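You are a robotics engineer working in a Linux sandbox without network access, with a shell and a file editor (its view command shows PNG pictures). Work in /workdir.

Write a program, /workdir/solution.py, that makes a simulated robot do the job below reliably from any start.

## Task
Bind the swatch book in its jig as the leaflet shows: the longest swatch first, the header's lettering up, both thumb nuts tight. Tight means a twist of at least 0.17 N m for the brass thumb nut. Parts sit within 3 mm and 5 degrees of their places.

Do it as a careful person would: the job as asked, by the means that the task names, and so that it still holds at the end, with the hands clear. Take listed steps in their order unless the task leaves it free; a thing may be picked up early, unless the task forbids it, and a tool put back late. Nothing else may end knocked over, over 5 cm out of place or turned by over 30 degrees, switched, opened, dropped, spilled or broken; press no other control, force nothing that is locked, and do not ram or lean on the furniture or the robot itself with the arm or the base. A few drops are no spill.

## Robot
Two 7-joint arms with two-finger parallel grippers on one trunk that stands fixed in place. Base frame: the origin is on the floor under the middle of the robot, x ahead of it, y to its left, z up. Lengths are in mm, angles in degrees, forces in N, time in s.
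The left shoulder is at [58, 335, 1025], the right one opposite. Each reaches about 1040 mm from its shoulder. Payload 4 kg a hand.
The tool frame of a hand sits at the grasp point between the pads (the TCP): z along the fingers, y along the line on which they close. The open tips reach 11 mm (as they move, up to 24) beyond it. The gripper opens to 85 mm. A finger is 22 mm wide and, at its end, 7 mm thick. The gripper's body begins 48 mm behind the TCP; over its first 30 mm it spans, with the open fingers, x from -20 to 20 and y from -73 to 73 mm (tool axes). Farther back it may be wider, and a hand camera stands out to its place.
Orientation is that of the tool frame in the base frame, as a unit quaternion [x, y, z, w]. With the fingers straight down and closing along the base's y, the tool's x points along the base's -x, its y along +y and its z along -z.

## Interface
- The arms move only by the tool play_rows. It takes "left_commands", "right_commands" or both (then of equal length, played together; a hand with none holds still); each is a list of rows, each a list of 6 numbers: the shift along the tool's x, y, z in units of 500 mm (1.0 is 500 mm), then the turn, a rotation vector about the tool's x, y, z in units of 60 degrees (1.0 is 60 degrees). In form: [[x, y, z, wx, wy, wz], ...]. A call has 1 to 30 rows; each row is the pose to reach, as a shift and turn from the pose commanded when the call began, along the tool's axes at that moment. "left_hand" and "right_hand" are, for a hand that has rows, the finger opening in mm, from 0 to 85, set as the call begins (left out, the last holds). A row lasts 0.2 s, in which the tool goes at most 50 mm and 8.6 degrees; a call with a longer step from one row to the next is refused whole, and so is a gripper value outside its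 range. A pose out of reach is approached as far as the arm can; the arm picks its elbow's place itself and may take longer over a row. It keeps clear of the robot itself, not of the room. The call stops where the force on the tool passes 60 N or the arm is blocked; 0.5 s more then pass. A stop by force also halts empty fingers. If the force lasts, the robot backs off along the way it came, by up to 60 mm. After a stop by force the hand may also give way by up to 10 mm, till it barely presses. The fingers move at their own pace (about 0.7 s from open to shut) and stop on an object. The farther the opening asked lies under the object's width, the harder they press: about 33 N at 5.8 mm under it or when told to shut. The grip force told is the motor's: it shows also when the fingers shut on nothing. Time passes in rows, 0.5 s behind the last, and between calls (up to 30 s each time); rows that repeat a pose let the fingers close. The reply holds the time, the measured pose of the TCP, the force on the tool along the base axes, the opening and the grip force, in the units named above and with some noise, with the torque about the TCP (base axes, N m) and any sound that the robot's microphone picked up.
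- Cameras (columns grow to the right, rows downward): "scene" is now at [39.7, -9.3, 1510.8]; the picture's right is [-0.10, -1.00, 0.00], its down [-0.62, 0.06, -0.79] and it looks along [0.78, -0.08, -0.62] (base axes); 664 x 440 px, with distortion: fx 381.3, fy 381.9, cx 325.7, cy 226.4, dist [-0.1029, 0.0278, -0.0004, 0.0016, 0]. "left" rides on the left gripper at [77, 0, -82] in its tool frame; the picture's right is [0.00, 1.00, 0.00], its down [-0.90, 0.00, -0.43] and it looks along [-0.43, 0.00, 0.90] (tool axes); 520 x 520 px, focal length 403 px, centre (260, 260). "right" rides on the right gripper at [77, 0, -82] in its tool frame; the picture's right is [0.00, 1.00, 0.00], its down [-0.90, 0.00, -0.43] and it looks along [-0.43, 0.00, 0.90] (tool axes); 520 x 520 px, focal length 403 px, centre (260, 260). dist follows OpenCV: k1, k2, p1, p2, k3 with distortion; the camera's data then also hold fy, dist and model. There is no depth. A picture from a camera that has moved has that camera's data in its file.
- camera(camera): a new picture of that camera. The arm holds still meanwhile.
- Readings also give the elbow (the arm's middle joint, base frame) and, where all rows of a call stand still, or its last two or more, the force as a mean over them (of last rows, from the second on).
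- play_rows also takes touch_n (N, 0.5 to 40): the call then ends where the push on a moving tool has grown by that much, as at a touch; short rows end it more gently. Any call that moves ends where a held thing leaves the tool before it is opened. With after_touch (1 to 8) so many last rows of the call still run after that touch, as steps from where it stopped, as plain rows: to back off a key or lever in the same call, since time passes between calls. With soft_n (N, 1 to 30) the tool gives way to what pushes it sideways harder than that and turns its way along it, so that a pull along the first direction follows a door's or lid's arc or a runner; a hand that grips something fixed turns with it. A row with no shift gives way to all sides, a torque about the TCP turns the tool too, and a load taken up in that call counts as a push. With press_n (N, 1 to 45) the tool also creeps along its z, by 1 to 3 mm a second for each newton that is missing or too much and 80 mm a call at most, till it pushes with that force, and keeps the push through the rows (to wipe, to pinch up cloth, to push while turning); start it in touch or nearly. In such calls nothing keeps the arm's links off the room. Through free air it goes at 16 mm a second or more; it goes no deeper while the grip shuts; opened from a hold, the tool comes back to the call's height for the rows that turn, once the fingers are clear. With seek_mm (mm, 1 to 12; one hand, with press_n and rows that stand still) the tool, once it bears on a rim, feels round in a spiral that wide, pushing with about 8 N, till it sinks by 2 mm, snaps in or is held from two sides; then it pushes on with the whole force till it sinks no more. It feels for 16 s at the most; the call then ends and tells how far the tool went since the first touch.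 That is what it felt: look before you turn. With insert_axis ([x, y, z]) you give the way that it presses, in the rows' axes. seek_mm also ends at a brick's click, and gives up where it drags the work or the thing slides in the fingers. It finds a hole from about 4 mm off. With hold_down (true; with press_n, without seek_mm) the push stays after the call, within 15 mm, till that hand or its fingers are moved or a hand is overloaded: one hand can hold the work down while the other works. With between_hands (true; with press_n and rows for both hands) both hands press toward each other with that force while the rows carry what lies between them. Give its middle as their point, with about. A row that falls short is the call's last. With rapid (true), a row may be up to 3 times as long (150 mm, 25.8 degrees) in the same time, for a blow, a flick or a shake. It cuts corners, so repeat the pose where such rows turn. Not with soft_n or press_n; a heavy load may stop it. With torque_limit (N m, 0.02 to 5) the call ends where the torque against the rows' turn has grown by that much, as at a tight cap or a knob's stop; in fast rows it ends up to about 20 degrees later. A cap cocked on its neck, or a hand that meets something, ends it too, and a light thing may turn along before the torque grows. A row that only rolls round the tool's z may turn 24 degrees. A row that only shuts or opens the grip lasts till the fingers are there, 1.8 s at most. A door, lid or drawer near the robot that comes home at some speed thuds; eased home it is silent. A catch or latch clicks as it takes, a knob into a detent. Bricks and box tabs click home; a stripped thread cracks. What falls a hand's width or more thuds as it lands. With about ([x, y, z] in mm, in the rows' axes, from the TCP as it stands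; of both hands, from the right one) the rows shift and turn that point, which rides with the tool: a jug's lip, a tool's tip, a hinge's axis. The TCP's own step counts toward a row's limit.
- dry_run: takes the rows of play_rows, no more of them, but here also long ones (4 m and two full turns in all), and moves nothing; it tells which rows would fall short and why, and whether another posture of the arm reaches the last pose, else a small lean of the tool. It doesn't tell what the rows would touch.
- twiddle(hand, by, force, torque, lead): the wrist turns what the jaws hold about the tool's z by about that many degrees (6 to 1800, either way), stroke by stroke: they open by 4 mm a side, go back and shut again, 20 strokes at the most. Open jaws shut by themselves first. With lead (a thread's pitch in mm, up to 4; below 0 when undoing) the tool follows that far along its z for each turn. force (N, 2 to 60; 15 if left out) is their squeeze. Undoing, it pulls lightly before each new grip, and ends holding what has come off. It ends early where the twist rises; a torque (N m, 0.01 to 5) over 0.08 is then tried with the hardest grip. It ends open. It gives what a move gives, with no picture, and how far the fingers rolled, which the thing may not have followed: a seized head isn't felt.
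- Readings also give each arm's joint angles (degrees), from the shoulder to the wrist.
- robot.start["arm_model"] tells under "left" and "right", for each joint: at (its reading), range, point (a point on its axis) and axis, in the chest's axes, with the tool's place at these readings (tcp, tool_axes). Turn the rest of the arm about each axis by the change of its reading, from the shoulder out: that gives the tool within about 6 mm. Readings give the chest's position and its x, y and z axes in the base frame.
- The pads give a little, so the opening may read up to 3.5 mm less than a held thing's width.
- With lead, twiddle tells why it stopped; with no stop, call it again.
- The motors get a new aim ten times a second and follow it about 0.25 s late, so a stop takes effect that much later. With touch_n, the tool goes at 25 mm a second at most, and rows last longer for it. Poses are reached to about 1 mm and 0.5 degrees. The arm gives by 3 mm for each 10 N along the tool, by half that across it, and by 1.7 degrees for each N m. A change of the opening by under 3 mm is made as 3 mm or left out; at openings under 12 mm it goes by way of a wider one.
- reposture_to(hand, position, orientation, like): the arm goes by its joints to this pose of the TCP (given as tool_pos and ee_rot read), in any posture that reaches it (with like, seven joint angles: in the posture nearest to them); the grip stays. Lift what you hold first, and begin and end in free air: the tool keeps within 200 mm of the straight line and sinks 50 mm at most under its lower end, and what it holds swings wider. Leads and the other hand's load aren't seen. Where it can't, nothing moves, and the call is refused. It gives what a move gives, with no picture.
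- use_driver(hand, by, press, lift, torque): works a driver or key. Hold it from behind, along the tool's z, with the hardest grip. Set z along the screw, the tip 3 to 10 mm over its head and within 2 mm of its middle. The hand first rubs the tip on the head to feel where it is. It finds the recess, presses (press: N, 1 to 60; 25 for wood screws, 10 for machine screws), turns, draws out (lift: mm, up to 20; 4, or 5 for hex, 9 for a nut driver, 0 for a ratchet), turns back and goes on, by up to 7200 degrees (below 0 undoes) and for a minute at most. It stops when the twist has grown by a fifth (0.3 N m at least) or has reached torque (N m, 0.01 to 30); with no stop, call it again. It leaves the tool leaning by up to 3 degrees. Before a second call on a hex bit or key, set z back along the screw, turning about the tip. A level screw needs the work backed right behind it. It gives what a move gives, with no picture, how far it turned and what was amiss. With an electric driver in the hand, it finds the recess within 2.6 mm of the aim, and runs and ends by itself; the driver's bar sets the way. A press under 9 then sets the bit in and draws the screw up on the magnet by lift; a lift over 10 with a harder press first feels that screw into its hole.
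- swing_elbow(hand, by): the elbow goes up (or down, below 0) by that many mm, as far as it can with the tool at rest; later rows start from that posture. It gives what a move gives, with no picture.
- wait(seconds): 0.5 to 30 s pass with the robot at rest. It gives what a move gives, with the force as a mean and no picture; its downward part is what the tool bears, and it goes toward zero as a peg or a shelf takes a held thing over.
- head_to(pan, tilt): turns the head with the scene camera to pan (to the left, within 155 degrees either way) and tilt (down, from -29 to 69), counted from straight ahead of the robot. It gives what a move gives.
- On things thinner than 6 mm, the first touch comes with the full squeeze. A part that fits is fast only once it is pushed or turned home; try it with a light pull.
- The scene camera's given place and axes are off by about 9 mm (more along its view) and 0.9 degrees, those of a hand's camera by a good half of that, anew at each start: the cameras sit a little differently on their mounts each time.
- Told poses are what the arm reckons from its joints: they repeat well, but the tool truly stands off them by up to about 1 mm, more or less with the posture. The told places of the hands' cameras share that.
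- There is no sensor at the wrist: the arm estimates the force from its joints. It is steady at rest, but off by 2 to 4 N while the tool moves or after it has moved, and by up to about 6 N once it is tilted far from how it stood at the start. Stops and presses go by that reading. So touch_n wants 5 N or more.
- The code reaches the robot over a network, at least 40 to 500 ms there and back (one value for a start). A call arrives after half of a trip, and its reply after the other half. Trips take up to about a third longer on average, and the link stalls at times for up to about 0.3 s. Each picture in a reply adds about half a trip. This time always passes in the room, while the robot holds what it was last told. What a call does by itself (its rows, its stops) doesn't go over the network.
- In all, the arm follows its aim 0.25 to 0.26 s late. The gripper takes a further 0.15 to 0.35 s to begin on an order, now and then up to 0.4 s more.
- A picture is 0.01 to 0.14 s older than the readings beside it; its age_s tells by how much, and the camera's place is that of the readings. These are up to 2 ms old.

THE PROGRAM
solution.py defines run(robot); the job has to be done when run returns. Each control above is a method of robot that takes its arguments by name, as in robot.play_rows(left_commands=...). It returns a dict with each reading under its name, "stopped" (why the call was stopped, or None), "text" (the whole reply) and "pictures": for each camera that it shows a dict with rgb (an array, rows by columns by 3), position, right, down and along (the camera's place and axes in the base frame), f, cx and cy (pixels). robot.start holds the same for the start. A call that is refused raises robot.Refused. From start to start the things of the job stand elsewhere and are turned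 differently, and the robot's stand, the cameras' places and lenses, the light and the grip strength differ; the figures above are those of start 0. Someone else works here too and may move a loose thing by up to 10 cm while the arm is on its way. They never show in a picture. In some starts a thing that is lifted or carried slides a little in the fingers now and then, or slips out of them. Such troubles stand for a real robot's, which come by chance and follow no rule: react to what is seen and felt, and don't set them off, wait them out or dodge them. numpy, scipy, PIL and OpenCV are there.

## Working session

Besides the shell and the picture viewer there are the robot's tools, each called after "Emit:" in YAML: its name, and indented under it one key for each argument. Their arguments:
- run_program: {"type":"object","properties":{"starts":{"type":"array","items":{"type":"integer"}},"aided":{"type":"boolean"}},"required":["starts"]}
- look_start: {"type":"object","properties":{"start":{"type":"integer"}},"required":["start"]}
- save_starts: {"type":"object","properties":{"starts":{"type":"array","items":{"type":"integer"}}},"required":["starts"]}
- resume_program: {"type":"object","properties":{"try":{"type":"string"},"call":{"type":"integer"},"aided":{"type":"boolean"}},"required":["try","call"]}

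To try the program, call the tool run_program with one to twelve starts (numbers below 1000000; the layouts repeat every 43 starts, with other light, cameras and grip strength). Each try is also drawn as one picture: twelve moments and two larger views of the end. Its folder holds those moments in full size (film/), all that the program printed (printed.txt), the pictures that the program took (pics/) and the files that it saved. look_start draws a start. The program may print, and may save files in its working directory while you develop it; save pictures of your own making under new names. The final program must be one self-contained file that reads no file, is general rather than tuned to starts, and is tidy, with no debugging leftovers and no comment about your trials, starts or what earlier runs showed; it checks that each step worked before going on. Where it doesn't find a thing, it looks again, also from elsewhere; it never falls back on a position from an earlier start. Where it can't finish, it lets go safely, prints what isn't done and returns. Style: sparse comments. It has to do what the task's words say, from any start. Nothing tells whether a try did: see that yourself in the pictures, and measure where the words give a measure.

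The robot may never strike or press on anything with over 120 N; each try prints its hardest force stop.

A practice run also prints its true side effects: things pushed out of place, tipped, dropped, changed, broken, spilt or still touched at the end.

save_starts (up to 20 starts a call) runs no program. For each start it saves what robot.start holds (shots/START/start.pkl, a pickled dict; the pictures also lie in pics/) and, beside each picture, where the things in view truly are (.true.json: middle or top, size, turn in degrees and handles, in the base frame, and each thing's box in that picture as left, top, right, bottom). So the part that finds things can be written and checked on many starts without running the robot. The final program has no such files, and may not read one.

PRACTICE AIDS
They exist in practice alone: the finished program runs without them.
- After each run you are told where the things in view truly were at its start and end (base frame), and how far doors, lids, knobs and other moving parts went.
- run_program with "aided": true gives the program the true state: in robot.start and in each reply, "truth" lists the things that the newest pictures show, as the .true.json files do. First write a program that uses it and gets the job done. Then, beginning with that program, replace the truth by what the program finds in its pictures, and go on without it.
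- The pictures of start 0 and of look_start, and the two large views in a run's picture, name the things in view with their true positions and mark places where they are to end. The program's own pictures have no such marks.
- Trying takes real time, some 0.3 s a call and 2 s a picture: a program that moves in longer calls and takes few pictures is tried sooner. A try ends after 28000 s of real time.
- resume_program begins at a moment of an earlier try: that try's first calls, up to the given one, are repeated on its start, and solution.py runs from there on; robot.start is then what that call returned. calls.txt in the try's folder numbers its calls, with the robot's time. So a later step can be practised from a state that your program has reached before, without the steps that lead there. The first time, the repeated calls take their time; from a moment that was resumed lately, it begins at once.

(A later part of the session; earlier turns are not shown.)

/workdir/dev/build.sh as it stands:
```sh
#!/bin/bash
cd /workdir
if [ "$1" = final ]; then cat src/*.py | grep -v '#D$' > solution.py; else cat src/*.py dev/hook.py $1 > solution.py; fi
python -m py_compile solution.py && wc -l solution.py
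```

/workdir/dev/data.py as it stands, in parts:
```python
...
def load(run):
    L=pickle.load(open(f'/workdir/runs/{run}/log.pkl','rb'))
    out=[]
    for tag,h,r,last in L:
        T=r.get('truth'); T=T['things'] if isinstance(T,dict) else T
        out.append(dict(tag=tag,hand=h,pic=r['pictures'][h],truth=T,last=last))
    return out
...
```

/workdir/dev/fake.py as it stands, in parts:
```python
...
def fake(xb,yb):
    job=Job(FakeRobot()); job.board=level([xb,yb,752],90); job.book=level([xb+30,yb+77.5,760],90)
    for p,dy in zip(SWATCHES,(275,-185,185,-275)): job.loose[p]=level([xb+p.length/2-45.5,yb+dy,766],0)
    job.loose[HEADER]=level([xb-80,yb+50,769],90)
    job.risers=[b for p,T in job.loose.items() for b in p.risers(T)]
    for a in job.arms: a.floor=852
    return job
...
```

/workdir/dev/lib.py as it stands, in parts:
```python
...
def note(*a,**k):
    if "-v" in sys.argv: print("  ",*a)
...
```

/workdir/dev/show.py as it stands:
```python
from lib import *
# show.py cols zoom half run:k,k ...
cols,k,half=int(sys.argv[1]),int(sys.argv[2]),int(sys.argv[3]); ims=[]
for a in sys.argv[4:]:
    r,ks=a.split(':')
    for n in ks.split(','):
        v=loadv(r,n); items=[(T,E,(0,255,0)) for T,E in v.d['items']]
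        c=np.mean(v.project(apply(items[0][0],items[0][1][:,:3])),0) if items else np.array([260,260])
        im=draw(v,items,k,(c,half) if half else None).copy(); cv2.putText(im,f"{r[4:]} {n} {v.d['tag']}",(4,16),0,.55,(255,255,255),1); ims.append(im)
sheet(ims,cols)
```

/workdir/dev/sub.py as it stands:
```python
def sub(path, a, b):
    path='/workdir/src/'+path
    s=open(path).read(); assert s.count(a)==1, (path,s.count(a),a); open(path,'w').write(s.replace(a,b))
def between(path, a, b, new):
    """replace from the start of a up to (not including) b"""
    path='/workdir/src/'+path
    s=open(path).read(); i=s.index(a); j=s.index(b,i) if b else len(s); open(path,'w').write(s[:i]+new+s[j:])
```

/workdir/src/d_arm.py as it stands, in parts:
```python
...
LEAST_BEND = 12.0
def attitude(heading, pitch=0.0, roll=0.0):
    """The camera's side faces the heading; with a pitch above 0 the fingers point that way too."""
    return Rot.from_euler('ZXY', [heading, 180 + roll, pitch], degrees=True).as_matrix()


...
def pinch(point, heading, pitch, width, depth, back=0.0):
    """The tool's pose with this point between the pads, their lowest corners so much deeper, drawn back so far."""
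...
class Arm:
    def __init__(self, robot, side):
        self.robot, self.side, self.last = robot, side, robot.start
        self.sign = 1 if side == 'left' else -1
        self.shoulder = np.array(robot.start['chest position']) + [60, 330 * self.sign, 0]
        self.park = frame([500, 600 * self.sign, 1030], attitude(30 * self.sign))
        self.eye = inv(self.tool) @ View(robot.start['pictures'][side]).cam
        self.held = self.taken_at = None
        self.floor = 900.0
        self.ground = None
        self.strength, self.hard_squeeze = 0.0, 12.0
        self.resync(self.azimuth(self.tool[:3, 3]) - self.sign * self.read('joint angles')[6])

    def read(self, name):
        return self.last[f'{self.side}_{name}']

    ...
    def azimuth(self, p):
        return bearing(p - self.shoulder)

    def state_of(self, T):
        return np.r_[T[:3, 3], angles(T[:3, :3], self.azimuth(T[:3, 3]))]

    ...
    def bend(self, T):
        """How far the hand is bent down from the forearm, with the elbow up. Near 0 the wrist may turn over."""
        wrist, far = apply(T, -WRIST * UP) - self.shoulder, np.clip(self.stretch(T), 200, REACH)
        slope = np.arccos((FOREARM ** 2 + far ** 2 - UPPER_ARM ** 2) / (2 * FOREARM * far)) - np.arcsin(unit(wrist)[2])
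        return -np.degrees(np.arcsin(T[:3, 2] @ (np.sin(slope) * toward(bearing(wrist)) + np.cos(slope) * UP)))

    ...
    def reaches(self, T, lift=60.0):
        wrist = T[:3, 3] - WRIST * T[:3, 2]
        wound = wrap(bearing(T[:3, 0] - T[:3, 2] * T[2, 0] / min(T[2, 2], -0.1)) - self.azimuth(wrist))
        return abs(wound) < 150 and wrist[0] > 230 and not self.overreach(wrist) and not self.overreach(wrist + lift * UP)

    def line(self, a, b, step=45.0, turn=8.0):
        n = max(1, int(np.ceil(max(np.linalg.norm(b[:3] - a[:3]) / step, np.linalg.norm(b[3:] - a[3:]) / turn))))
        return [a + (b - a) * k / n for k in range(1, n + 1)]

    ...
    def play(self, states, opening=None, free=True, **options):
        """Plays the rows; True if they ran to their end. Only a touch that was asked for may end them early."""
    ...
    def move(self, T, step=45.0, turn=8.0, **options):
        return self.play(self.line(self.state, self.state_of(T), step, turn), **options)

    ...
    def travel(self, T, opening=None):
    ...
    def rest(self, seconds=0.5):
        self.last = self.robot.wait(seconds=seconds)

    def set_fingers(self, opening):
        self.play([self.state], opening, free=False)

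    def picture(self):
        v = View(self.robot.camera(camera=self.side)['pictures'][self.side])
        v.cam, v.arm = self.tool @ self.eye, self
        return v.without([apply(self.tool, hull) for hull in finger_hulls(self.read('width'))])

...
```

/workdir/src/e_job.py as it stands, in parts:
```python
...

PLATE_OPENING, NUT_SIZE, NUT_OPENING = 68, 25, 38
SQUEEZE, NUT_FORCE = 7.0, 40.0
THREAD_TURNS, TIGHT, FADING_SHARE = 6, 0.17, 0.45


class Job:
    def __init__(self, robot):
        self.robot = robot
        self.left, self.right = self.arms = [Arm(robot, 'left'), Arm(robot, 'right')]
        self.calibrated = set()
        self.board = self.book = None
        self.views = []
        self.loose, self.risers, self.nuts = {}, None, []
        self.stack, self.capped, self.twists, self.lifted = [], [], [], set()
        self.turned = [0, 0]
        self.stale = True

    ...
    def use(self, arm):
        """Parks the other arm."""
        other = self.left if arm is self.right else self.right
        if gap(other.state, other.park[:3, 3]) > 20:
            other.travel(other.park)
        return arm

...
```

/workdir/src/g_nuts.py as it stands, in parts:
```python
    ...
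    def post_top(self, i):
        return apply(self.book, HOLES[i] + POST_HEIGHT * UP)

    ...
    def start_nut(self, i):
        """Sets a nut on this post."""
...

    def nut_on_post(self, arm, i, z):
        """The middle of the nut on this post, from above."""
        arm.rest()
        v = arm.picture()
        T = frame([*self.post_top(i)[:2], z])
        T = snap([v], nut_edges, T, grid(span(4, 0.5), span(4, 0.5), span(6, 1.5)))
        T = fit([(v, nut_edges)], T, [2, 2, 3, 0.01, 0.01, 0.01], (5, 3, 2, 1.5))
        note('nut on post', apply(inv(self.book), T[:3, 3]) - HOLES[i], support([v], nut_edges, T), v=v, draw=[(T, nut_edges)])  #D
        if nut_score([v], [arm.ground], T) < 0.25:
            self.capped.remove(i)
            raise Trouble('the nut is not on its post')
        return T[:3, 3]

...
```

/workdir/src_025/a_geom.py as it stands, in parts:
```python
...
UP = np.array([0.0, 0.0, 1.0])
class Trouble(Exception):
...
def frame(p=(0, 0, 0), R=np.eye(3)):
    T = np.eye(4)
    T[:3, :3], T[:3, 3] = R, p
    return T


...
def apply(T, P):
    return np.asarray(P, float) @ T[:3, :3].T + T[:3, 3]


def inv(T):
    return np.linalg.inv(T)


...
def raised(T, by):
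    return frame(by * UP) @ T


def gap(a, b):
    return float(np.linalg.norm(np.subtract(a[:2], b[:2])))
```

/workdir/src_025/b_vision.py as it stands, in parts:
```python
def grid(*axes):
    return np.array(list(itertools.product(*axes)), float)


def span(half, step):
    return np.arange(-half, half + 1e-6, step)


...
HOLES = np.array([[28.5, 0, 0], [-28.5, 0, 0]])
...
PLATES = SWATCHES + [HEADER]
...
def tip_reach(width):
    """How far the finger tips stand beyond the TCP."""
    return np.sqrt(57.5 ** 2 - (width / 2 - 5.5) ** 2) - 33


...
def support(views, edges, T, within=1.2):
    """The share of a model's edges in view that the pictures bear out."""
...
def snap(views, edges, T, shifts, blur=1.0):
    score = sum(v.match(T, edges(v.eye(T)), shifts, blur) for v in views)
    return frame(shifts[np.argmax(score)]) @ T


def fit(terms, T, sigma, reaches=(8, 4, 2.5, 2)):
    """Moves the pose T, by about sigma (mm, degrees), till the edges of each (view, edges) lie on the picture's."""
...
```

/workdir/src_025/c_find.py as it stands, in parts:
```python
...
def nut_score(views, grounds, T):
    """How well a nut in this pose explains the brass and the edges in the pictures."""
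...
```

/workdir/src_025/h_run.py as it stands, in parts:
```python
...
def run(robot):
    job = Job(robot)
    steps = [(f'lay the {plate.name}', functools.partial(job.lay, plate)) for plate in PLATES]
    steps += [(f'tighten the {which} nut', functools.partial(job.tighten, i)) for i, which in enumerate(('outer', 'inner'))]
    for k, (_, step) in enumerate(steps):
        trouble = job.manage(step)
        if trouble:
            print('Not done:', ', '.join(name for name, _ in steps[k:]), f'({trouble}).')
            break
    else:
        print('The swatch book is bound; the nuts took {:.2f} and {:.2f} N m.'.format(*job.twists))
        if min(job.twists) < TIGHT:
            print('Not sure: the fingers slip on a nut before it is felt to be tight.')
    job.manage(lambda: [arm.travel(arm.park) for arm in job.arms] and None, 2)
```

```bash
cd /workdir && sed 's/  */ /g' runs/029_start2/out.txt | cut -c1-760
```

```text
2 t0 c: [678.04 -24.05 801.9 ]
3 t0 start: 96.00 [0. 0. 0.] 25.00 38.10 [0.7, 1.1, 0.4] None [('walnu', 678.0, -55.0, 788.0, -90.0), ('brass', 679.0, -26.0, 800.0, -57.0)]
4 t537 stop: right ['stopped in row 13 (right hand): the held thing left the tool; the commanded pose is now the measured one']
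4 t537 text: [-23.2, 29.6, 15.0, 70.4, -7.7, 81.0, 7.9] | left_elbow: [250.2, 418.1, 1389.9] | right_tool_pos: [683.7, -27.1, 827.9] | right_ee_rot: [0.991, -0.026, 0.135, 0.0] | right_contact_force: [2.6, 1.0, -1.7] | right_moment: [-0.03, 0.19, 0.1] | right_width: 14.8 | right_finger_force: 0.7 | right_joint angles: [8.0, 66.1, -56.6, 61.7, 66.3, 68.0, -64.9] | right_elbow: [440.0, -285.1, 1199.9] | right joints allow a turn about the tool's z of: [170.0, -240.0] | chest position: [-0.1, -0.2, 1024.7] | chest axes: [[1.0, 0.0, 0.0], [0.0, 1.0, 0.0], [0.0, 0.0, 1.0]] | head pan, tilt: [-10.4, 46.3] | stopped in row 13 (right hand): the held thing left the tool; the commanded pose is now the measured one
5 t537 whole: -3.00 [0. 0. 0.] 14.80 0.70 [2.6, 1.0, -1.7] stopped in row 13 (right hand): the held thing left the tool; the commanded pose is now the measured one [('walnu', 670.0, -55.0, 794.0, -90.0), ('brass', 668.0, -26.0, 806.0, -64.0)]
6 t537 pic: [v1]
8 t538 open: -3.00 [-0.7 1.1 0. ] 38.20 0.00 [1.5, 0.6, -2.7] None [('walnu', 680.0, -55.0, 788.0, -90.0), ('brass', 680.0, -26.0, 800.0, -64.0)]
11 t542 shut: 96.00 [-0.05 0.1 0.15] 25.00 38.00 [3.8, 0.9, -0.2] None [('walnu', 678.0, -55.0, 788.0, -89.0), ('brass', 678.0, -26.0, 800.0, -63.0)]
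13 t544 part: 76.00 [-0.02 2.61 1. ] 24.60 37.30 [2.7, 2.8, -0.5] None [('walnu', 677.0, -55.0, 789.0, -89.0), ('brass', 678.0, -26.0, 800.0, -67.0)]
15 t545 part: 56.00 [1.27 4.56 2.5 ] 24.60 34.20 [7.0, 7.0, 0.5] None [('walnu', 676.0, -56.0, 790.0, -89.0), ('brass', 676.0, -26.0, 802.0, -69.0)]
17 t547 part: 36.00 [0.98 0.64 1.6 ] 25.00 37.40 [3.3, 1.3, 2.0] None [('walnu', 675.0, -56.0, 791.0, -90.0), ('brass', 675.0, -26.0, 802.0, -69.0)]
19 t548 part: 16.00 [ 2.22 -0.65 2.6 ] 24.60 34.50 [6.0, -1.1, 1.7] None [('walnu', 674.0, -56.0, 791.0, -90.0), ('brass', 674.0, -26.0, 803.0, -70.0)]
20 t550 stop: right ['stopped in row 3 (right hand): the held thing left the tool; the commanded pose is now the measured one']
21 t550 part: -4.00 [0. 0. 0.] 12.10 0.90 [1.7, -0.5, 0.5] stopped in row 3 (right hand): the held thing left the tool; the commanded pose is now the measured one [('walnu', 670.0, -55.0, 794.0, -90.0), ('brass', 668.0, -26.0, 806.0, -71.0)]
23 t551 part: -24.00 [ 4.54 -3.91 8.1 ] 16.00 3.60 [6.1, -5.0, 8.7] None [('walnu', 669.0, -53.0, 797.0, -91.0), ('brass', 668.0, -24.0, 806.0, -77.0)]
25 t552 part: -44.00 [ 5.91 -4.2 8.5 ] 15.60 2.10 [10.4, -5.3, 8.7] None [('walnu', 670.0, -50.0, 799.0, -92.0), ('brass', 669.0, -20.0, 807.0, -85.0)]
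27 t555 open: -44.00 [ 7.31 -7.7 7.7 ] 38.20 0.00 [1.9, -0.2, -1.3] None [('walnu', 678.0, -53.0, 788.0, -90.0), ('brass', 679.0, -24.0, 800.0, -82.0)]
30 t559 shut: 96.00 [0. 0.1 0.1] 25.00 36.10 [1.8, 0.5, 0.7] None [('walnu', 678.0, -53.0, 788.0, -90.0), ('brass', 678.0, -24.0, 800.0, -82.0)]
32 t561 part: 76.00 [-0.62 0.61 -0.5 ] 25.00 35.70 [2.0, 2.2, 0.4] None [('walnu', 677.0, -53.0, 789.0, -90.0), ('brass', 678.0, -24.0, 800.0, -82.0)]
34 t562 part: 56.00 [-0.33 -0.34 -1. ] 25.00 36.70 [2.0, -0.6, -0.8] None [('walnu', 678.0, -53.0, 788.0, -90.0), ('brass', 678.0, -24.0, 800.0, -82.0)]
36 t563 part: 36.00 [-0.42 -0.26 -0.8 ] 25.00 35.40 [1.7, -1.2, -0.4] None [('walnu', 678.0, -53.0, 788.0, -90.0), ('brass', 678.0, -24.0, 800.0, -82.0)]
38 t564 part: 16.00 [ 0.32 -0.35 -0.7 ] 24.60 35.90 [1.8, 0.0, -0.4] None [('walnu', 679.0, -53.0, 788.0, -91.0), ('brass', 680.0, -24.0, 800.0, -83.0)]
40 t566 part: -4.00 [-0.19 0.27 -0.6 ] 24.60 35.40 [1.3, 0.2, -0.2] None [('walnu', 680.0, -53.0, 788.0, -91.0), ('brass', 681.0, -24.0, 800.0, -83.0)]
42 t567 part: -24.00 [-0.46 1.29 -0.3 ] 25.00 35.70 [0.7, 3.4, -0.6] None [('walnu', 680.0, -53.0, 788.0, -91.0), ('brass', 681.0, -24.0, 800.0, -84.0)]
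44 t568 part: -44.00 [-0.09 0.5 -0.5 ] 25.00 36.00 [1.0, -0.1, 0.3] None [('walnu', 680.0, -55.0, 788.0, -91.0), ('brass', 681.0, -26.0, 800.0, -84.0)]
46 t570 open: -44.00 [-0.19 0.5 -0.5 ] 37.40 0.00 [0.5, -0.4, -0.3] None [('walnu', 680.0, -55.0, 788.0, -91.0), ('brass', 681.0, -26.0, 800.0, -84.0)]
```

```bash
cd /workdir && cat > dev/x_stop.py <<'EOF'
def _run(robot):
    st=dict(robot.start); st['pictures']={s:robot.camera(camera=s)['pictures'][s] for s in ('left','right')}; robot.start=st
    side=min(('left','right'),key=lambda s:st[s+'_tool_pos'][2])
    arm=Arm(robot,side); first=arm.state[3]
    c0=arm.state[:3]-pinch(0*UP,first,15,25,7)[:3,3]
    def clasp(point,h,p,across):
        R=attitude(h,p); lean=np.radians(p); deep=(7-(11-abs(across))*np.sin(lean))/np.cos(lean)
        return frame(point-R@[across,0,tip_reach(25)-deep],R)
    def at(h): return arm.state_of(clasp(c,h,p,across))
    def truth():
        robot.camera(camera=side); return np.array([[*t['centre'],t['yaw']] for t in robot.truth if t['name'][:5]=='brass' and abs(t['centre'][0]-c[0])<30][0])
    def arc(a,b,t=8): return [at(h) for h in np.linspace(a,b,int(abs(b-a)/t)+2)[1:]]
    base=np.array([680,-26,800,0])
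    arm.set_fingers(38)
    for p,across,off in [(15,0,o) for o in ((0,0),(0,0),(2,0),(0,-2),(4,-2),(2,2),(2,-4))]+[(25,0,(0,0)),(25,0,(4,-2)),(35,0,(0,0)),(35,0,(4,-2))]:
        c=c0+[*off,0]
        arm.play(arm.line(arm.state,at(arm.state[3])));arm.play(arc(arm.state[3],first,16),rapid=True); arm.set_fingers(15); o=[]
        for k in range(4):
            try: arm.play(arc(first-35*k,first-35*k-35),free=False)
            except Trouble: o.append('STOP'); break
            o.append(f"{(truth()-base)[:3].astype(int)} F{np.round(arm.read('contact_force')).astype(int)} w{arm.read('width'):.0f}")
        if off==(0,0): note('pic',v=arm.picture(),draw=[])
        arm.set_fingers(38); note('try',p,across,off,*o,truth()-base)
EOF
dev/build.sh dev/x_stop.py
```

```text
1612 solution.py
```

Emit:
resume_program:
  try: "028_start2"
  call: 343
  aided: true

```text
start 2: the program ran to its end; ended at 691 s after 150 calls; force stops 0; side effects: none; picture: runs/030_start2/film.png
truly, at the start (base frame, mm): blue linen swatch middle [650.0, 145.0, 763.0], turned -180.0 degrees; cream linen swatch middle [650.0, -315.0, 763.0], turned -180.0 degrees; red linen swatch middle [650.0, 55.0, 763.0], turned -180.0 degrees; yellow linen swatch middle [650.0, -405.0, 763.0], turned -180.0 degrees; walnut header middle [570.0, -80.0, 764.0], turned -90.0 degrees; brass thumb nut middle [550.0, -153.0, 759.0], turned 86.0 degrees; brass thumb nut middle [536.0, 20.0, 759.0], turned -35.0 degrees; binding jig middle [650.0, -130.0, 750.0], turned -90.0 degrees; swatch book back middle [680.0, -130.0, 778.0], turned -90.0 degrees
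truly, at the end (base frame, mm): blue linen swatch middle [680.0, -122.0, 763.0], turned -91.0 degrees; cream linen swatch middle [680.0, -104.0, 769.0], turned -90.0 degrees; red linen swatch middle [680.0, -87.0, 775.0], turned -90.0 degrees; yellow linen swatch middle [681.0, -69.0, 781.0], turned -91.0 degrees; walnut header middle [680.0, -55.0, 788.0], turned -91.0 degrees; brass thumb nut middle [550.0, -153.0, 759.0], turned 86.0 degrees; brass thumb nut middle [681.0, -26.0, 800.0], turned -76.0 degrees; swatch book back middle [680.0, -131.0, 778.0], turned -91.0 degrees; binding jig middle [650.0, -130.0, 750.0], turned -90.0 degrees; loose thread middle [517.0, 574.0, 741.0]; loose thread middle [515.0, 678.0, 741.0]; swatch book leaflet middle [964.0, -138.0, 873.0], turned -90.0 degrees; pliers middle [902.0, 266.0, 748.0], turned 4.0 degrees; yellow air stapler magazine slide middle [314.0, 768.0, 762.0], slid to -0.0 (shut 0.0, open 110.0); blue-striped screwdriver middle [602.0, 876.0, 755.0], turned 25.0 degrees; yellow air stapler middle [333.0, 831.0, 762.0], turned -82.0 degrees
truly, parts that move: yellow air stapler magazine slide slides from 0 (shut) to 110 (open) mm: -0 at the start, -0 to -0 on the way, -0 at the end
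```

```bash
cd /workdir && sed 's/  */ /g' runs/030_start2/out.txt | grep -v pic: | cut -c1-260; cd dev; python show.py 2 2 130 029_start2:1 030_start2:1,3,4 2>&1 | tail -3
```

```text
17 t547 try: 15 0 (0, 0) [-2 0 0] F[ 3 0 -1] w25 [-2 0 0] F[ 3 -3 -2] w25 [0 2 0] F[ 1 1 -2] w25 [1 0 1] F[ 0 2 -2] w25 [ 1. 0. 0. -60.]
31 t560 try: 15 0 (0, 0) [-2 0 0] F[3 1 0] w25 [-2 0 0] F[ 3 -2 -1] w25 [-1 2 0] F[ 3 -1 -1] w25 [1 0 0] F[ 0 0 -2] w25 [ 1. 0. 0. -61.]
44 t575 try: 15 0 (2, 0) [0 0 0] F[1 0 0] w25 [-1 1 1] F[ 0 0 -3] w25 [1 2 1] F[ 1 2 -2] w25 [1 1 0] F[ 3 1 -2] w25 [ 1. 1. 0. -63.]
57 t588 try: 15 0 (0, -2) [-1 1 0] F[-1 2 0] w25 [1 1 0] F[ 0 -1 -1] w25 [1 1 0] F[-1 1 -1] w25 [0 0 0] F[ 3 4 -2] w25 [ 0. 0. 0. -63.]
70 t603 try: 15 0 (4, -2) [2 0 0] F[-1 2 -1] w25 [2 0 0] F[ 2 2 -1] w25 [2 0 1] F[-1 0 -1] w25 [1 1 0] F[ 0 0 -2] w25 [ 1. 1. 0. -65.]
83 t617 try: 15 0 (2, 2) [0 1 0] F[2 0 0] w25 [-1 2 0] F[ 2 -1 -1] w25 [-1 3 0] F[ 1 -4 -1] w25 [-1 3 0] F[-1 -6 0] w25 [ -1. 3. 0. -66.]
96 t631 try: 15 0 (2, -4) [1 2 0] F[-1 1 -1] w25 [2 2 0] F[-2 2 -1] w25 [2 0 0] F[ 1 3 -2] w25 [0 0 0] F[ 2 3 -3] w25 [ 0. 0. 0. -68.]
110 t647 try: 25 0 (0, 0) [-2 0 0] F[3 2 0] w25 [-2 0 0] F[ 1 -2 0] w25 [0 2 0] F[ 0 -2 -3] w25 [1 0 0] F[ 1 1 -2] w25 [ 1. 0. 0. -70.]
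123 t661 try: 25 0 (4, -2) [1 0 0] F[-1 2 0] w25 [1 0 0] F[ 1 0 -2] w25 [1 0 0] F[ 0 -1 -1] w25 [1 0 0] F[ 0 -2 -2] w25 [ 1. 0. 0. -71.]
137 t676 try: 35 0 (0, 0) [-2 1 0] F[1 2 0] w25 [-2 1 0] F[ 4 -1 -2] w25 [1 2 0] F[ 0 -2 -2] w25 [1 2 0] F[-4 1 6] w14 [ 1. 2. 0. -72.]
150 t691 try: 35 0 (4, -2) [2 1 0] F[ 0 4 -1] w25 [1 0 0] F[ 0 3 -2] w25 [1 0 0] F[ 1 1 -2] w25 [1 0 0] F[-1 -2 -2] w25 [ 1. 0. 0. -76.]
```

View /tmp/m.png

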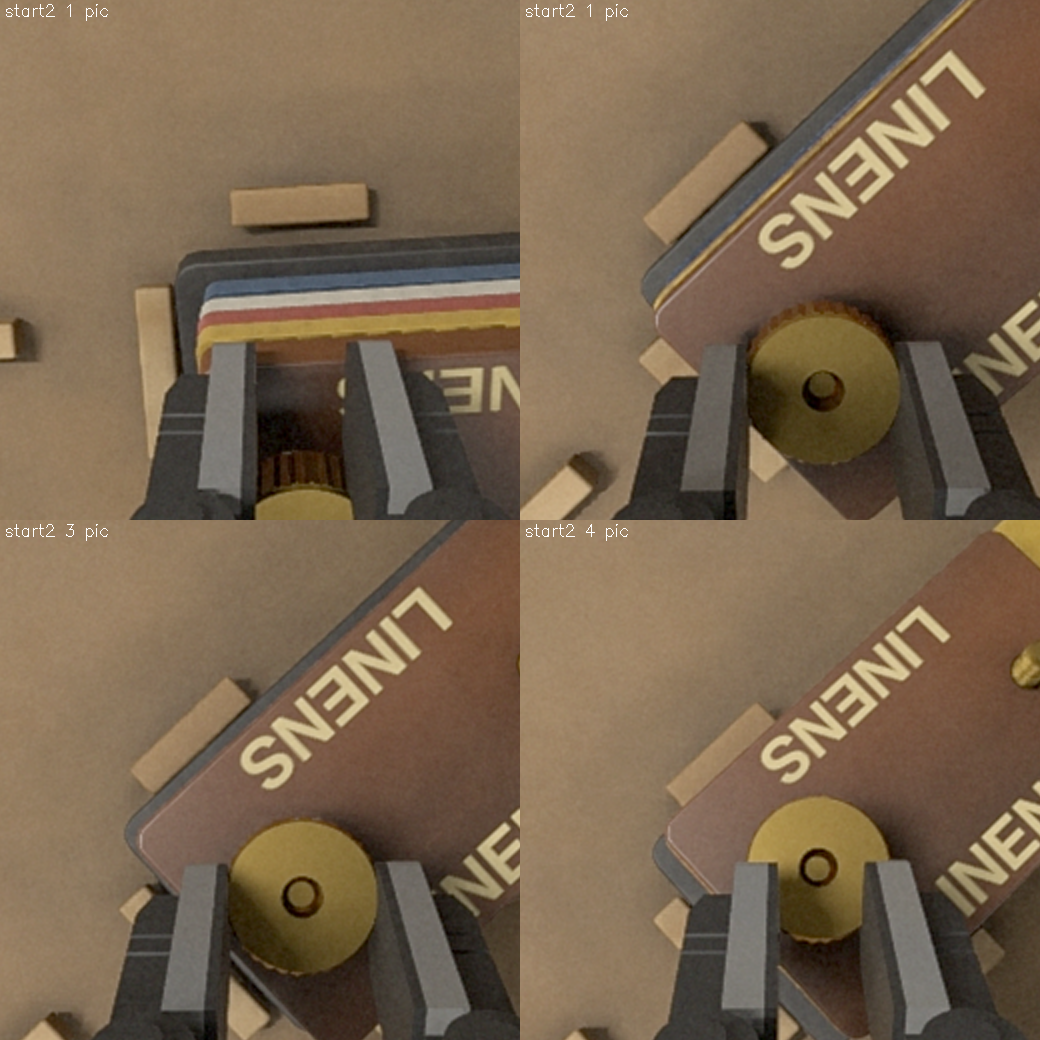

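```bash
cd /workdir && cat > dev/x_twist.py <<'EOF'
def _run(robot):
    st=dict(robot.start); st['pictures']={s:robot.camera(camera=s)['pictures'][s] for s in ('left','right')}; robot.start=st
    side=min(('left','right'),key=lambda s:st[s+'_tool_pos'][2])
    arm=Arm(robot,side); mid=arm.state.copy(); c=apply(arm.tool,[0,0,17]); c[2]=802
    def at(h): return arm.state_of(pinch(c,mid[3]+h,15,25,7,5))
    def yaw():
        robot.camera(camera=side); return min([(gap(t['centre'],c),t['yaw']) for t in robot.truth if 'brass' in t['name']])[1]
    def regrip():
        arm.set_fingers(38); arm.play(arm.line(arm.state,at(arm.state[3]-mid[3]),6)); arm.play([at(h) for h in np.linspace(arm.state[3]-mid[3],55,16)]); arm.set_fingers(13)
    def fades(a,step,n):
        o=[]
        for k in range(n):
            arm.play([at(a-step*(k+1))],free=False); m=arm.read('moment')[2]; arm.rest(2.5); o.append(m-arm.read('moment')[2])
        return f'{np.mean(o):.3f}+-{np.std(o)/n**.5:.3f}'
    arm.set_fingers(38); arm.play(arm.line(arm.state,at(55),6)); arm.set_fingers(13); o=[yaw()]
    note('free',fades(55,3,12),yaw())
    for k in range(7):
        arm.play([at(19-10*k-j) for j in range(1,11)],free=False); o.append(yaw())
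    note('slow 10deg',o,arm.read('finger_force'))
    regrip(); o=[yaw()]
    for k in range(2):
        arm.play([at(55-50*k-j*25) for j in (1,2,2)],free=False,rapid=True); o.append(yaw())
    regrip(); o.append(yaw())
    for k in range(2):
        arm.play([at(55-50*k-j*25) for j in (1,2,2)],free=False,rapid=True); o.append(yaw())
    note('flicks',o)
    regrip(); o=[yaw()]
    for k in range(5):
        arm.play([at(55-20*k-j*2/3) for j in range(1,31)],free=False); o.append(yaw())
    note('slow 20deg/6s',o)
    regrip(); note('fade3',fades(55,3,12),yaw()); note('fade2',fades(19,2,12),yaw()); note('fade5',fades(-5,5,10),yaw())
EOF
dev/build.sh dev/x_twist.py
```

```text
1620 solution.py
```

Emit:
resume_program:
  try: "016_start45"
  call: 455
  aided: true

```text
start 45: the program ran to its end; ended at 1090 s after 153 calls; force stops 0; side effects: sb nut is still touched; picture: runs/031_start45/film.png
truly, at the start (base frame, mm): blue linen swatch middle [650.0, 145.0, 763.0], turned -180.0 degrees; cream linen swatch middle [650.0, -315.0, 763.0], turned -180.0 degrees; red linen swatch middle [650.0, 55.0, 763.0], turned -180.0 degrees; yellow linen swatch middle [650.0, -405.0, 763.0], turned -180.0 degrees; walnut header middle [570.0, -80.0, 764.0], turned -90.0 degrees; brass thumb nut middle [550.0, -153.0, 759.0], turned 86.0 degrees; brass thumb nut middle [536.0, 20.0, 759.0], turned -35.0 degrees; binding jig middle [650.0, -130.0, 750.0], turned -90.0 degrees; swatch book back middle [680.0, -130.0, 778.0], turned -90.0 degrees
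truly, at the end (base frame, mm): blue linen swatch middle [680.0, -122.0, 763.0], turned -91.0 degrees; cream linen swatch middle [680.0, -105.0, 769.0], turned -90.0 degrees; red linen swatch middle [680.0, -87.0, 775.0], turned -91.0 degrees; yellow linen swatch middle [680.0, -70.0, 781.0], turned -91.0 degrees; walnut header middle [680.0, -55.0, 788.0], turned -91.0 degrees; brass thumb nut middle [680.0, -84.0, 800.0], turned 102.0 degrees; brass thumb nut middle [681.0, -27.0, 800.0], turned -29.0 degrees; swatch book back middle [680.0, -132.0, 778.0], turned -91.0 degrees; binding jig middle [650.0, -130.0, 750.0], turned -90.0 degrees; swatch book leaflet middle [964.0, -138.0, 873.0], turned -90.0 degrees; loose thread middle [517.0, 574.0, 741.0]; loose thread middle [515.0, 678.0, 741.0]; tape measure middle [913.0, 156.0, 773.0], turned -72.0 degrees; yellow air stapler magazine slide middle [314.0, 768.0, 762.0], slid to -0.0 (shut 0.0, open 110.0); blue-striped screwdriver middle [602.0, 876.0, 755.0], turned 25.0 degrees; yellow air stapler middle [333.0, 831.0, 762.0], turned -82.0 degrees
truly, parts that move: yellow air stapler magazine slide slides from 0 (shut) to 110 (open) mm: -0 at the start, -0 to -0 on the way, -0 at the end
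```

Emit:
resume_program:
  try: "016_start18"
  call: 376
  aided: true

```text
start 18: the program ran to its end; ended at 936 s after 153 calls; force stops 0; side effects: sb nut is still touched; picture: runs/032_start18/film.png
truly, at the start (base frame, mm): blue linen swatch middle [650.0, 245.0, 763.0], turned 180.0 degrees; cream linen swatch middle [650.0, -215.0, 763.0], turned 180.0 degrees; red linen swatch middle [650.0, 155.0, 763.0], turned 180.0 degrees; yellow linen swatch middle [650.0, -305.0, 763.0], turned 180.0 degrees; walnut header middle [570.0, 20.0, 764.0], turned -90.0 degrees; brass thumb nut middle [485.0, -186.0, 752.0], turned 94.0 degrees; brass thumb nut middle [600.0, -385.0, 752.0], turned 179.0 degrees; binding jig middle [650.0, -30.0, 750.0], turned -90.0 degrees; swatch book back middle [680.0, -30.0, 778.0], turned -90.0 degrees
truly, at the end (base frame, mm): blue linen swatch middle [680.0, -22.0, 763.0], turned -91.0 degrees; cream linen swatch middle [680.0, -3.0, 769.0], turned -91.0 degrees; red linen swatch middle [679.0, 14.0, 775.0], turned -91.0 degrees; yellow linen swatch middle [680.0, 31.0, 781.0], turned -91.0 degrees; walnut header middle [680.0, 47.0, 788.0], turned -91.0 degrees; brass thumb nut middle [681.0, 75.0, 800.0], turned -60.0 degrees; brass thumb nut middle [600.0, -385.0, 752.0], turned 179.0 degrees; swatch book back middle [680.0, -30.0, 778.0], turned -91.0 degrees; binding jig middle [650.0, -30.0, 750.0], turned -90.0 degrees; swatch book leaflet middle [937.0, -45.0, 873.0], turned -87.0 degrees; tape measure middle [946.0, 235.0, 773.0], turned -111.0 degrees; pliers middle [934.0, 346.0, 748.0], turned 4.0 degrees; staple strip middle [899.0, -299.0, 749.0], turned -86.0 degrees
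```

```bash
cd /workdir && cat runs/031*/out.txt runs/032*/out.txt | cut -c1-200
```

```text
31 t855 free: 0.011+-0.004 151.00
45 t876 slow 10deg: [-173.0, 141.0, 131.0, 121.0, 120.0, 116.0, 114.0, 113.0] 22.50
63 t900 flicks: [114.0, 112.0, 111.0, 112.0, 111.0, 111.0]
78 t943 slow 20deg/6s: [111.0, 110.0, 109.0, 108.0, 107.0, 106.0]
107 t999 fade3: 0.078+-0.014 104.00
132 t1048 fade2: 0.091+-0.013 103.00
153 t1089 fade5: 0.106+-0.015 102.00
31 t700 free: 0.163+-0.030 -40.00
45 t721 slow 10deg: [-29.0, -40.0, -41.0, -42.0, -43.0, -43.0, -44.0, -44.0] 43.90
63 t746 flicks: [-44.0, -44.0, -45.0, -44.0, -45.0, -46.0]
78 t789 slow 20deg/6s: [-46.0, -47.0, -49.0, -51.0, -53.0, -54.0]
107 t845 fade3: 0.201+-0.032 -56.00
132 t894 fade2: 0.155+-0.025 -58.00
153 t935 fade5: 0.094+-0.016 -60.00
```

```bash
cd /workdir && cat > dev/t22.py <<'EOF'
import pickle,sys,re,numpy as np
for run in sys.argv[1:]:
    out=[];new=False
    for l in open(f'/workdir/runs/{run}/out.txt'):
        if 'strokes: l' in l or 'strokes: r' in l: new=True; out.append('|')
        if 'nut on post' in l:
            d=pickle.load(open(f"/workdir/runs/{run}/{re.findall(r'v[0-9]+',l)[-1]}.pkl",'rb')); p=d['items'][0][0][:3,3]
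            t=min((t for t in d['truth'] if 'nut' in t['name']),key=lambda t:abs(t['centre'][0]-p[0])+abs(t['centre'][1]-p[1]))
            c=np.array(t['centre'][:2]); x=(c[0]-30+25)%50-25; y=min(((c[1]-20-o+25)%50-25 for o in (106,49)),key=abs)
            out.append(f"({x:.0f},{y:.0f})"+(f"e[{p[0]-c[0]:.1f},{p[1]-c[1]:.1f}]" if new else '')); new=False
    print(run,' '.join(out[:16]))
EOF
python dev/t22.py 016_start3 016_start18 016_start45 025_start0 025_start12 025_start45 025_start8 028_start45 028_start12 028_start8 028_start2; grep -n "HOLES =\|STOPS =\|HOLES,\? " src/a_geom.py src/b_vision.py | head -5; grep -n "^STOPS\|^HOLES\|^POST\|^BACK\|^BOARD" -A1 src/*.py | cut -c1-220
```

```text
016_start3 | (0,0)e[-0.3,0.1] (0,-1) (0,0) | (0,0)e[-0.8,0.5] (-1,0) (1,0) (0,0)
016_start18 | (0,-1)e[-0.2,0.3] (0,-2) (0,-1) | (1,-1)e[-0.8,0.7] (0,-1) (1,-1) (1,-1)
016_start45 | (0,-2)e[-1.3,-0.1] (-2,-2) (0,-2) | (-1,-2)e[-0.8,-0.3] (-1,-2) (-1,-2) (0,-2) (0,-1) (-1,-2) (-1,-2) (-1,-2) | (0,-2)e[-0.8,-0.2] (0,-2)
025_start0 | (-1,-2)e[-1.5,-0.7] (-1,-1) (-1,-3) (-1,-3) (0,-3) | (-1,-2)e[-1.1,-1.6] (-2,-3) (0,-2)
025_start12 | (0,-1)e[-1.1,0.1] (0,-1) (-1,-1) (1,-1) | (1,0)e[-1.0,0.2] (1,0) (1,0) (1,0) (1,0) (1,0)
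025_start45 | (1,-1)e[-1.6,-0.6] (-1,-1) (1,-1) (1,-1) (0,-1) | (0,-1)e[-1.4,-0.4] (-1,-1) (1,-1) (-1,-1) (0,0)
025_start8 | (0,0)e[-1.0,-0.2] (-1,-1) (1,0) | (1,0)e[-1.0,0.6] (-1,0) (0,0)
028_start45 | (0,-1)e[-1.2,-1.0] (-2,-2) (1,-1) (1,-1) (0,-2) (1,-2) | (0,-2)e[-1.2,-0.3] (-1,-2) (-1,-1) (0,-1) (-1,-1) (0,-2)
028_start12 | (0,-1)e[-0.9,0.6] (0,-2) (0,0) (1,0) | (0,0)e[-1.0,0.1] (0,-2) (-1,1) (-1,1) (0,1) (0,-1)
028_start8 | (0,-1)e[-0.6,0.4] (-1,-1) (0,-1) (-1,0) (1,-2) (1,0) | (0,0)e[-0.6,0.0] (0,0) (0,0) | (-1,0)e[-0.6,1.0] (-2,-2) | (-1,0)e[-0.6,-0.0]
028_start2 | (0,-1)e[-1.3,-0.4] (0,-1) (1,-2) | (-1,-2)e[-1.4,-0.0] (0,-2) (0,-3) | (-2,-2)e[-1.8,-0.6] (-1,-3) | (-3,-3)e[-1.3,-0.5] (-3,-3) (-2,3) |
src/b_vision.py:93:HOLES = np.array([[28.5, 0, 0], [-28.5, 0, 0]])
src/b_vision.py:100:STOPS = [(x, y, (16, 5)) for x in (-100, 100) for y in (-36.5, 36.5)] + [(x, 0, (5, 21)) for x in (-133, 133)]
src/b_vision.py:93:HOLES = np.array([[28.5, 0, 0], [-28.5, 0, 0]])
src/b_vision.py-94-SWATCHES = [Plate(f'{n} mm swatch', n, 54, 6, 45.5) for n in (225, 190, 155, 120)]
--
src/b_vision.py:97:BACK = Plate('back', 256, 62, 8, 50.5, bevel=0.4)
src/b_vision.py:98:BOARD = Plate('jig', 680, 300, 12, 340)
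src/b_vision.py:99:POST_HEIGHT = 44.0
src/b_vision.py:100:STOPS = [(x, y, (16, 5)) for x in (-100, 100) for y in (-36.5, 36.5)] + [(x, 0, (5, 21)) for x in (-133, 133)]
src/b_vision.py-101-
```

```bash
cd /workdir/dev && python - <<'EOF'
from sub import *
between('g_nuts.py', '    def nut_on_post(', None, '''    def wrench_for(self, i):
        """The arm and lean for long, strong strokes round this post."""
        seat = apply(self.book, HOLES[i] + (self.height + 9) * UP)
        choices = [Wrench(arm, seat, pitch, half)
                   for arm, pitch, half in itertools.product(self.arms, (15, 20, 25, 30, 35), (30, 40, 50, 60, 70))]
        choices = [wrench for wrench in choices if wrench.in_reach()]
        if not choices:
            raise Trouble('the post is out of reach')
        return min(choices, key=lambda w: w.pitch + 3 * max(w.pitch - 25, 0) - w.half + gap(w.arm.shoulder, seat) / 20
                   + 8 * max(25 - w.arm.strength, 0))

    def nut_on_post(self, i):
        """The middle of the nut on this post, as seen from above."""
        arm = self.wrenches[i].arm
        arm.rest()
        v = arm.picture()
        for within in (4, 14):
            T = snap([v], nut_edges, frame(self.wrenches[i].centre), grid(span(within, within / 9), span(within, within / 9), span(6, 1.5)))
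            T = fit([(v, nut_edges)], T, [2, 2, 3, 0.01, 0.01, 0.01], (5, 3, 2, 1.5))
            note('nut on post', apply(inv(self.book), T[:3, 3]) - HOLES[i], support([v], nut_edges, T), nut_score([v], [arm.ground], T), v=v, draw=[(T, nut_edges)])  #D
            if support([v], nut_edges, T) > 0.6 and nut_score([v], [arm.ground], T) > 0.25:
                return T[:3, 3]
        if not self.wrenches[i].twists:
            self.capped.remove(i)
        raise Trouble('the nut is not seen on its post')

    def check_nut(self, i):
        """Gives the nut's place, after sliding the book back by the nut if it has ridden out of the jig."""
        wrench = self.wrenches[i]
        for _ in range(3):
            seen = self.nut_on_post(i)
            if gap(seen, self.post_top(i)) < 3.5:
                wrench.seat[:2] = seen[:2]
                return seen
            wrench.slide(seen, self.post_top(i))
        raise Trouble('the book does not lie in its jig')

    def tighten(self, i):
        """Runs the nut down and turns on till the pads slip on it."""
        if i not in self.capped:
            self.wrenches.pop(i, None)
            self.start_nut(i)
        wrench = self.wrenches.setdefault(i, self.wrench_for(i))
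        note('strokes', wrench.arm.side, wrench.pitch, wrench.half, [a.strength for a in self.arms])  #D
        self.use(wrench.arm).travel(wrench.pose(0, 30), 60)
        self.check_nut(i)
        wrench.descend()
        while wrench.to_go:
            wrench.stroke()
        for _ in range(14):
            if not wrench.is_done() and not wrench.tighten():
                wrench.stroke()
        wrench.rise()
        if self.check_nut(i)[2] > wrench.seat[2] + 3.5 or not wrench.is_done():
            raise Trouble('the nut did not come down tight')

''')
open('../src/d_wrench.py','w').write('''
# ---------------------------------------------------------------- turning a nut

NUT_SIZE, NUT_OPENING, NUT_FORCE = 25, 38, 40.0
THREAD_TURNS, TIGHT, FADING_SHARE = 6, 0.17, 0.5


class Wrench:
    """An arm at a nut on its post. It keeps the nut in the middle of the pads; at their edge it would squeeze out."""

    def __init__(self, arm, seat, pitch, half):
        self.arm, self.seat, self.pitch, self.half = arm, seat.copy(), pitch, half
        self.mid = arm.azimuth(seat)
        self.to_go, self.squeeze, self.twists = 360 * THREAD_TURNS, 12.0, []

    @property
    def centre(self):
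        return self.seat + self.to_go / 360 * UP

    def pose(self, turn, lift=0.0):
        return pinch(self.centre + lift * UP, self.mid + turn, self.pitch, NUT_SIZE, 7, 5)

    def in_reach(self):
        poses = [self.pose(turn, -THREAD_TURNS) for turn in (-self.half, 0, self.half)]
        return all(self.arm.reaches(T, 35) and self.arm.bend(T) > LEAST_BEND for T in poses)

    def arc(self, end, step):
        start = self.arm.state[3] - self.mid
        return [self.arm.state_of(self.pose(turn)) for turn in np.linspace(start, end, int(abs(end - start) / step) + 2)[1:]]

    def descend(self):
        self.arm.move(self.pose(0, 30), opening=NUT_OPENING)
        self.arm.move(self.pose(0), 6.0)

    def rise(self):
        self.arm.play(self.arc(0, 8))
        self.arm.move(self.pose(0, 30), 10.0, opening=60)

    def take_hold(self, turn):
        self.arm.play(self.arc(turn, 16), rapid=True)
        self.arm.set_fingers(NUT_SIZE - self.squeeze)
        if abs(self.arm.read('width') - NUT_SIZE) > 3:
            raise Trouble('the fingers missed the nut')
        self.squeeze *= NUT_FORCE / max(self.arm.read('finger_force'), NUT_FORCE)

    def stroke(self):
        sweep = min(2 * self.half, self.to_go or 360)
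        self.take_hold(self.half)
        self.to_go = max(self.to_go - sweep, 0)
        self.arm.play(self.arc(self.half - sweep, 8), free=False)
        self.arm.set_fingers(NUT_OPENING)

    def tighten(self):
        """A slow turn; True if the nut resists. The torque reading is far off, but the twist in it fades at rest."""
        self.take_hold(30)
        self.arm.play(self.arc(6, 0.5), free=False)
        fades = []
        for state in self.arc(-30, 3.1):
            self.arm.play([state], free=False)
            moment = self.arm.read('moment')[2]
            self.arm.rest(2.5)
            fades.append(moment - self.arm.read('moment')[2])
        twist = np.mean(fades) / FADING_SHARE
        note('twist', self.squeeze, self.arm.read('width'), twist, self.arm.read('finger_force'))  #D
        self.arm.set_fingers(NUT_OPENING)
        if twist > TIGHT / 2:
            self.twists.append(twist)
        return twist > TIGHT / 2

    def is_done(self):
        """The nut creeps tighter with each slow turn; a weak grip needs more of them."""
        return len(self.twists) >= 4 or len(self.twists) >= 2 and np.mean(self.twists) > 1.4 * TIGHT

    def slide(self, seen, place):
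        """Draws the book by its nut from where that is seen to over this place."""
        seat, self.seat = np.r_[place[:2], self.seat[2]], seen - self.to_go / 360 * UP
        try:
            self.descend()
            self.take_hold(0)
            self.arm.move(frame([*(seat - self.seat)[:2], 0]) @ self.arm.aim, 1.0, free=False, touch_n=12)
            self.arm.set_fingers(NUT_OPENING)
            self.arm.move(raised(self.arm.aim, 20), 6.0)
        finally:
            self.seat = seat
        self.arm.move(self.pose(0, 30), 10.0, opening=60)
''')
sub('e_job.py', "PLATE_OPENING, NUT_SIZE, NUT_OPENING = 68, 25, 38\nSQUEEZE, NUT_FORCE = 7.0, 40.0\nTHREAD_TURNS, TIGHT, FADING_SHARE = 6, 0.17, 0.45\n", "PLATE_OPENING, SQUEEZE = 68, 7.0\n")
sub('e_job.py', "        self.stack, self.capped, self.twists, self.lifted = [], [], [], set()\n        self.turned = [0, 0]\n", "        self.stack, self.capped, self.wrenches, self.lifted = [], [], {}, set()\n")
sub('d_arm.py', "        self.ground = None\n        self.strength, self.hard_squeeze = 0.0, 12.0\n", "        self.ground, self.strength = None, 0.0\n")
sub('h_run.py', '''        print('The swatch book is bound; the nuts took {:.2f} and {:.2f} N m.'.format(*job.twists))
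        if min(job.twists) < TIGHT:
''', '''        twists = [np.mean(wrench.twists) for wrench in job.wrenches.values()]
        print('The swatch book is bound; the nuts resist about {:.2f} and {:.2f} N m.'.format(*twists))
        if min(twists) < TIGHT:
''')
EOF
cd .. && ls src && dev/build.sh && cat dev/t21.py && sed -n 1,60p dev/fake.py
```

```text
a_geom.py
b_vision.py
c_find.py
d_arm.py
d_wrench.py
e_job.py
f_plates.py
g_nuts.py
h_run.py
1635 solution.py
from fake import *
for xb in (650,700,750):
  for yb in (70,20,-30,-80,-130,-180,-230):
    job=fake(xb,yb); out=[]
    for p in PLATES:
        P=sorted(job.plate_plans(p,job.approaches(p)),key=lambda q:q[0])
        def d(q): c,arm,grip,T,G=q; return f'{arm.side[0]}{angles(grip[:3,:3],0)[1]:.0f}/{p.head-grip[0,3]:.0f} c{c:.1f} t{tilt(G):.0f} b{min(arm.bend(T@grip),arm.bend(G@grip)):.0f}'
        out.append((d(P[0]) if P else '-'))
        del job.loose[p]; job.stack.append(p)
    print(xb,yb,' | '.join(out),[(a.side[0],p,round(f-l)) for i in (0,1) for a,p,f,l in [job.stroke_plan(job.post_top(i))]])
from lib import *
class FakeRobot:
    Refused=ValueError
    start=pickle.load(open('/workdir/shots/1/start.pkl','rb'))
def fake(xb,yb):
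    job=Job(FakeRobot()); job.board=level([xb,yb,752],90); job.book=level([xb+30,yb+77.5,760],90)
    for p,dy in zip(SWATCHES,(275,-185,185,-275)): job.loose[p]=level([xb+p.length/2-45.5,yb+dy,766],0)
    job.loose[HEADER]=level([xb-80,yb+50,769],90)
    job.risers=[b for p,T in job.loose.items() for b in p.risers(T)]
    for a in job.arms: a.floor=852
    return job
def bend(arm,T):
    w=apply(T,-WRIST*UP)-arm.shoulder; d=min(np.linalg.norm(w),733)
    e=np.arccos((314**2+d*d-420**2)/(2*314*d))-np.arcsin(w[2]/d)
    u=-np.sin(e)*unit(w*[1,1,0])-np.cos(e)*UP
    return np.degrees(np.arcsin(T[:3,2]@u))
```

```bash
cd /workdir/dev && python - <<'EOF'
from sub import *
sub('g_nuts.py','''            if not wrench.is_done() and not wrench.tighten():
                wrench.stroke()
''','''            if wrench.is_done():
                break
            if not wrench.tighten():
                wrench.stroke()
''')
EOF
cd .. && dev/build.sh && cd dev && cat > t23.py <<'EOF'
from fake import *
for xb in (650,700,750):
  for yb in (70,20,-30,-80,-130,-180,-230):
    job=fake(xb,yb); job.stack=list(PLATES); out=[]
    for s in ((30,30),(13,20),(20,13)):
        job.left.strength,job.right.strength=s
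        out.append([f'{w.arm.side[0]}{w.pitch}/{w.half}' for w in map(job.wrench_for,(0,1))])
    print(xb,yb,*out)
EOF
python t23.py
```

```text
1637 solution.py
650 70 ['l15/70', 'l15/70'] ['r25/50', 'r20/60'] ['l15/70', 'l15/70']
650 20 ['l15/70', 'l15/70'] ['r25/60', 'r15/70'] ['l15/70', 'l15/70']
650 -30 ['l15/70', 'l15/70'] ['r20/70', 'r15/70'] ['l15/70', 'l15/70']
650 -80 ['l15/70', 'r15/70'] ['r15/70', 'r15/70'] ['l15/70', 'l15/70']
650 -130 ['r15/70', 'r15/70'] ['r15/70', 'r15/70'] ['l15/70', 'l20/70']
650 -180 ['r15/70', 'r15/70'] ['r15/70', 'r15/70'] ['l15/70', 'l25/60']
650 -230 ['r15/70', 'r15/70'] ['r15/70', 'r15/70'] ['l25/60', 'l25/40']
700 70 ['l15/70', 'l15/70'] ['l15/70', 'r25/40'] ['l15/70', 'l15/70']
700 20 ['l15/70', 'l15/70'] ['r25/40', 'r20/50'] ['l15/70', 'l15/70']
700 -30 ['l15/70', 'l15/70'] ['r20/50', 'r20/60'] ['l15/70', 'l15/70']
700 -80 ['l15/70', 'r15/70'] ['r20/60', 'r15/70'] ['l15/70', 'l20/60']
700 -130 ['r15/70', 'r15/70'] ['r15/70', 'r15/70'] ['l20/60', 'l25/50']
700 -180 ['r15/70', 'r15/70'] ['r15/70', 'r15/70'] ['l20/50', 'l25/40']
700 -230 ['r15/70', 'r15/70'] ['r15/70', 'r15/70'] ['l25/40', 'r15/70']
750 70 ['l15/70', 'l15/60'] ['l15/70', 'l15/60'] ['l15/70', 'l15/60']
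750 20 ['l15/60', 'l20/60'] ['l15/60', 'r25/30'] ['l15/60', 'l20/60']
750 -30 ['l20/60', 'l20/50'] ['r25/30', 'r25/50'] ['l20/60', 'l20/50']
750 -80 ['l20/50', 'r20/50'] ['r25/40', 'r20/50'] ['l20/50', 'l25/40']
750 -130 ['r20/50', 'r20/60'] ['r20/50', 'r20/60'] ['l25/40', 'l25/30']
750 -180 ['r20/60', 'r20/70'] ['r20/60', 'r20/70'] ['l25/30', 'r20/70']
750 -230 ['r15/60', 'r15/70'] ['r15/60', 'r15/70'] ['r15/60', 'r15/70']
```

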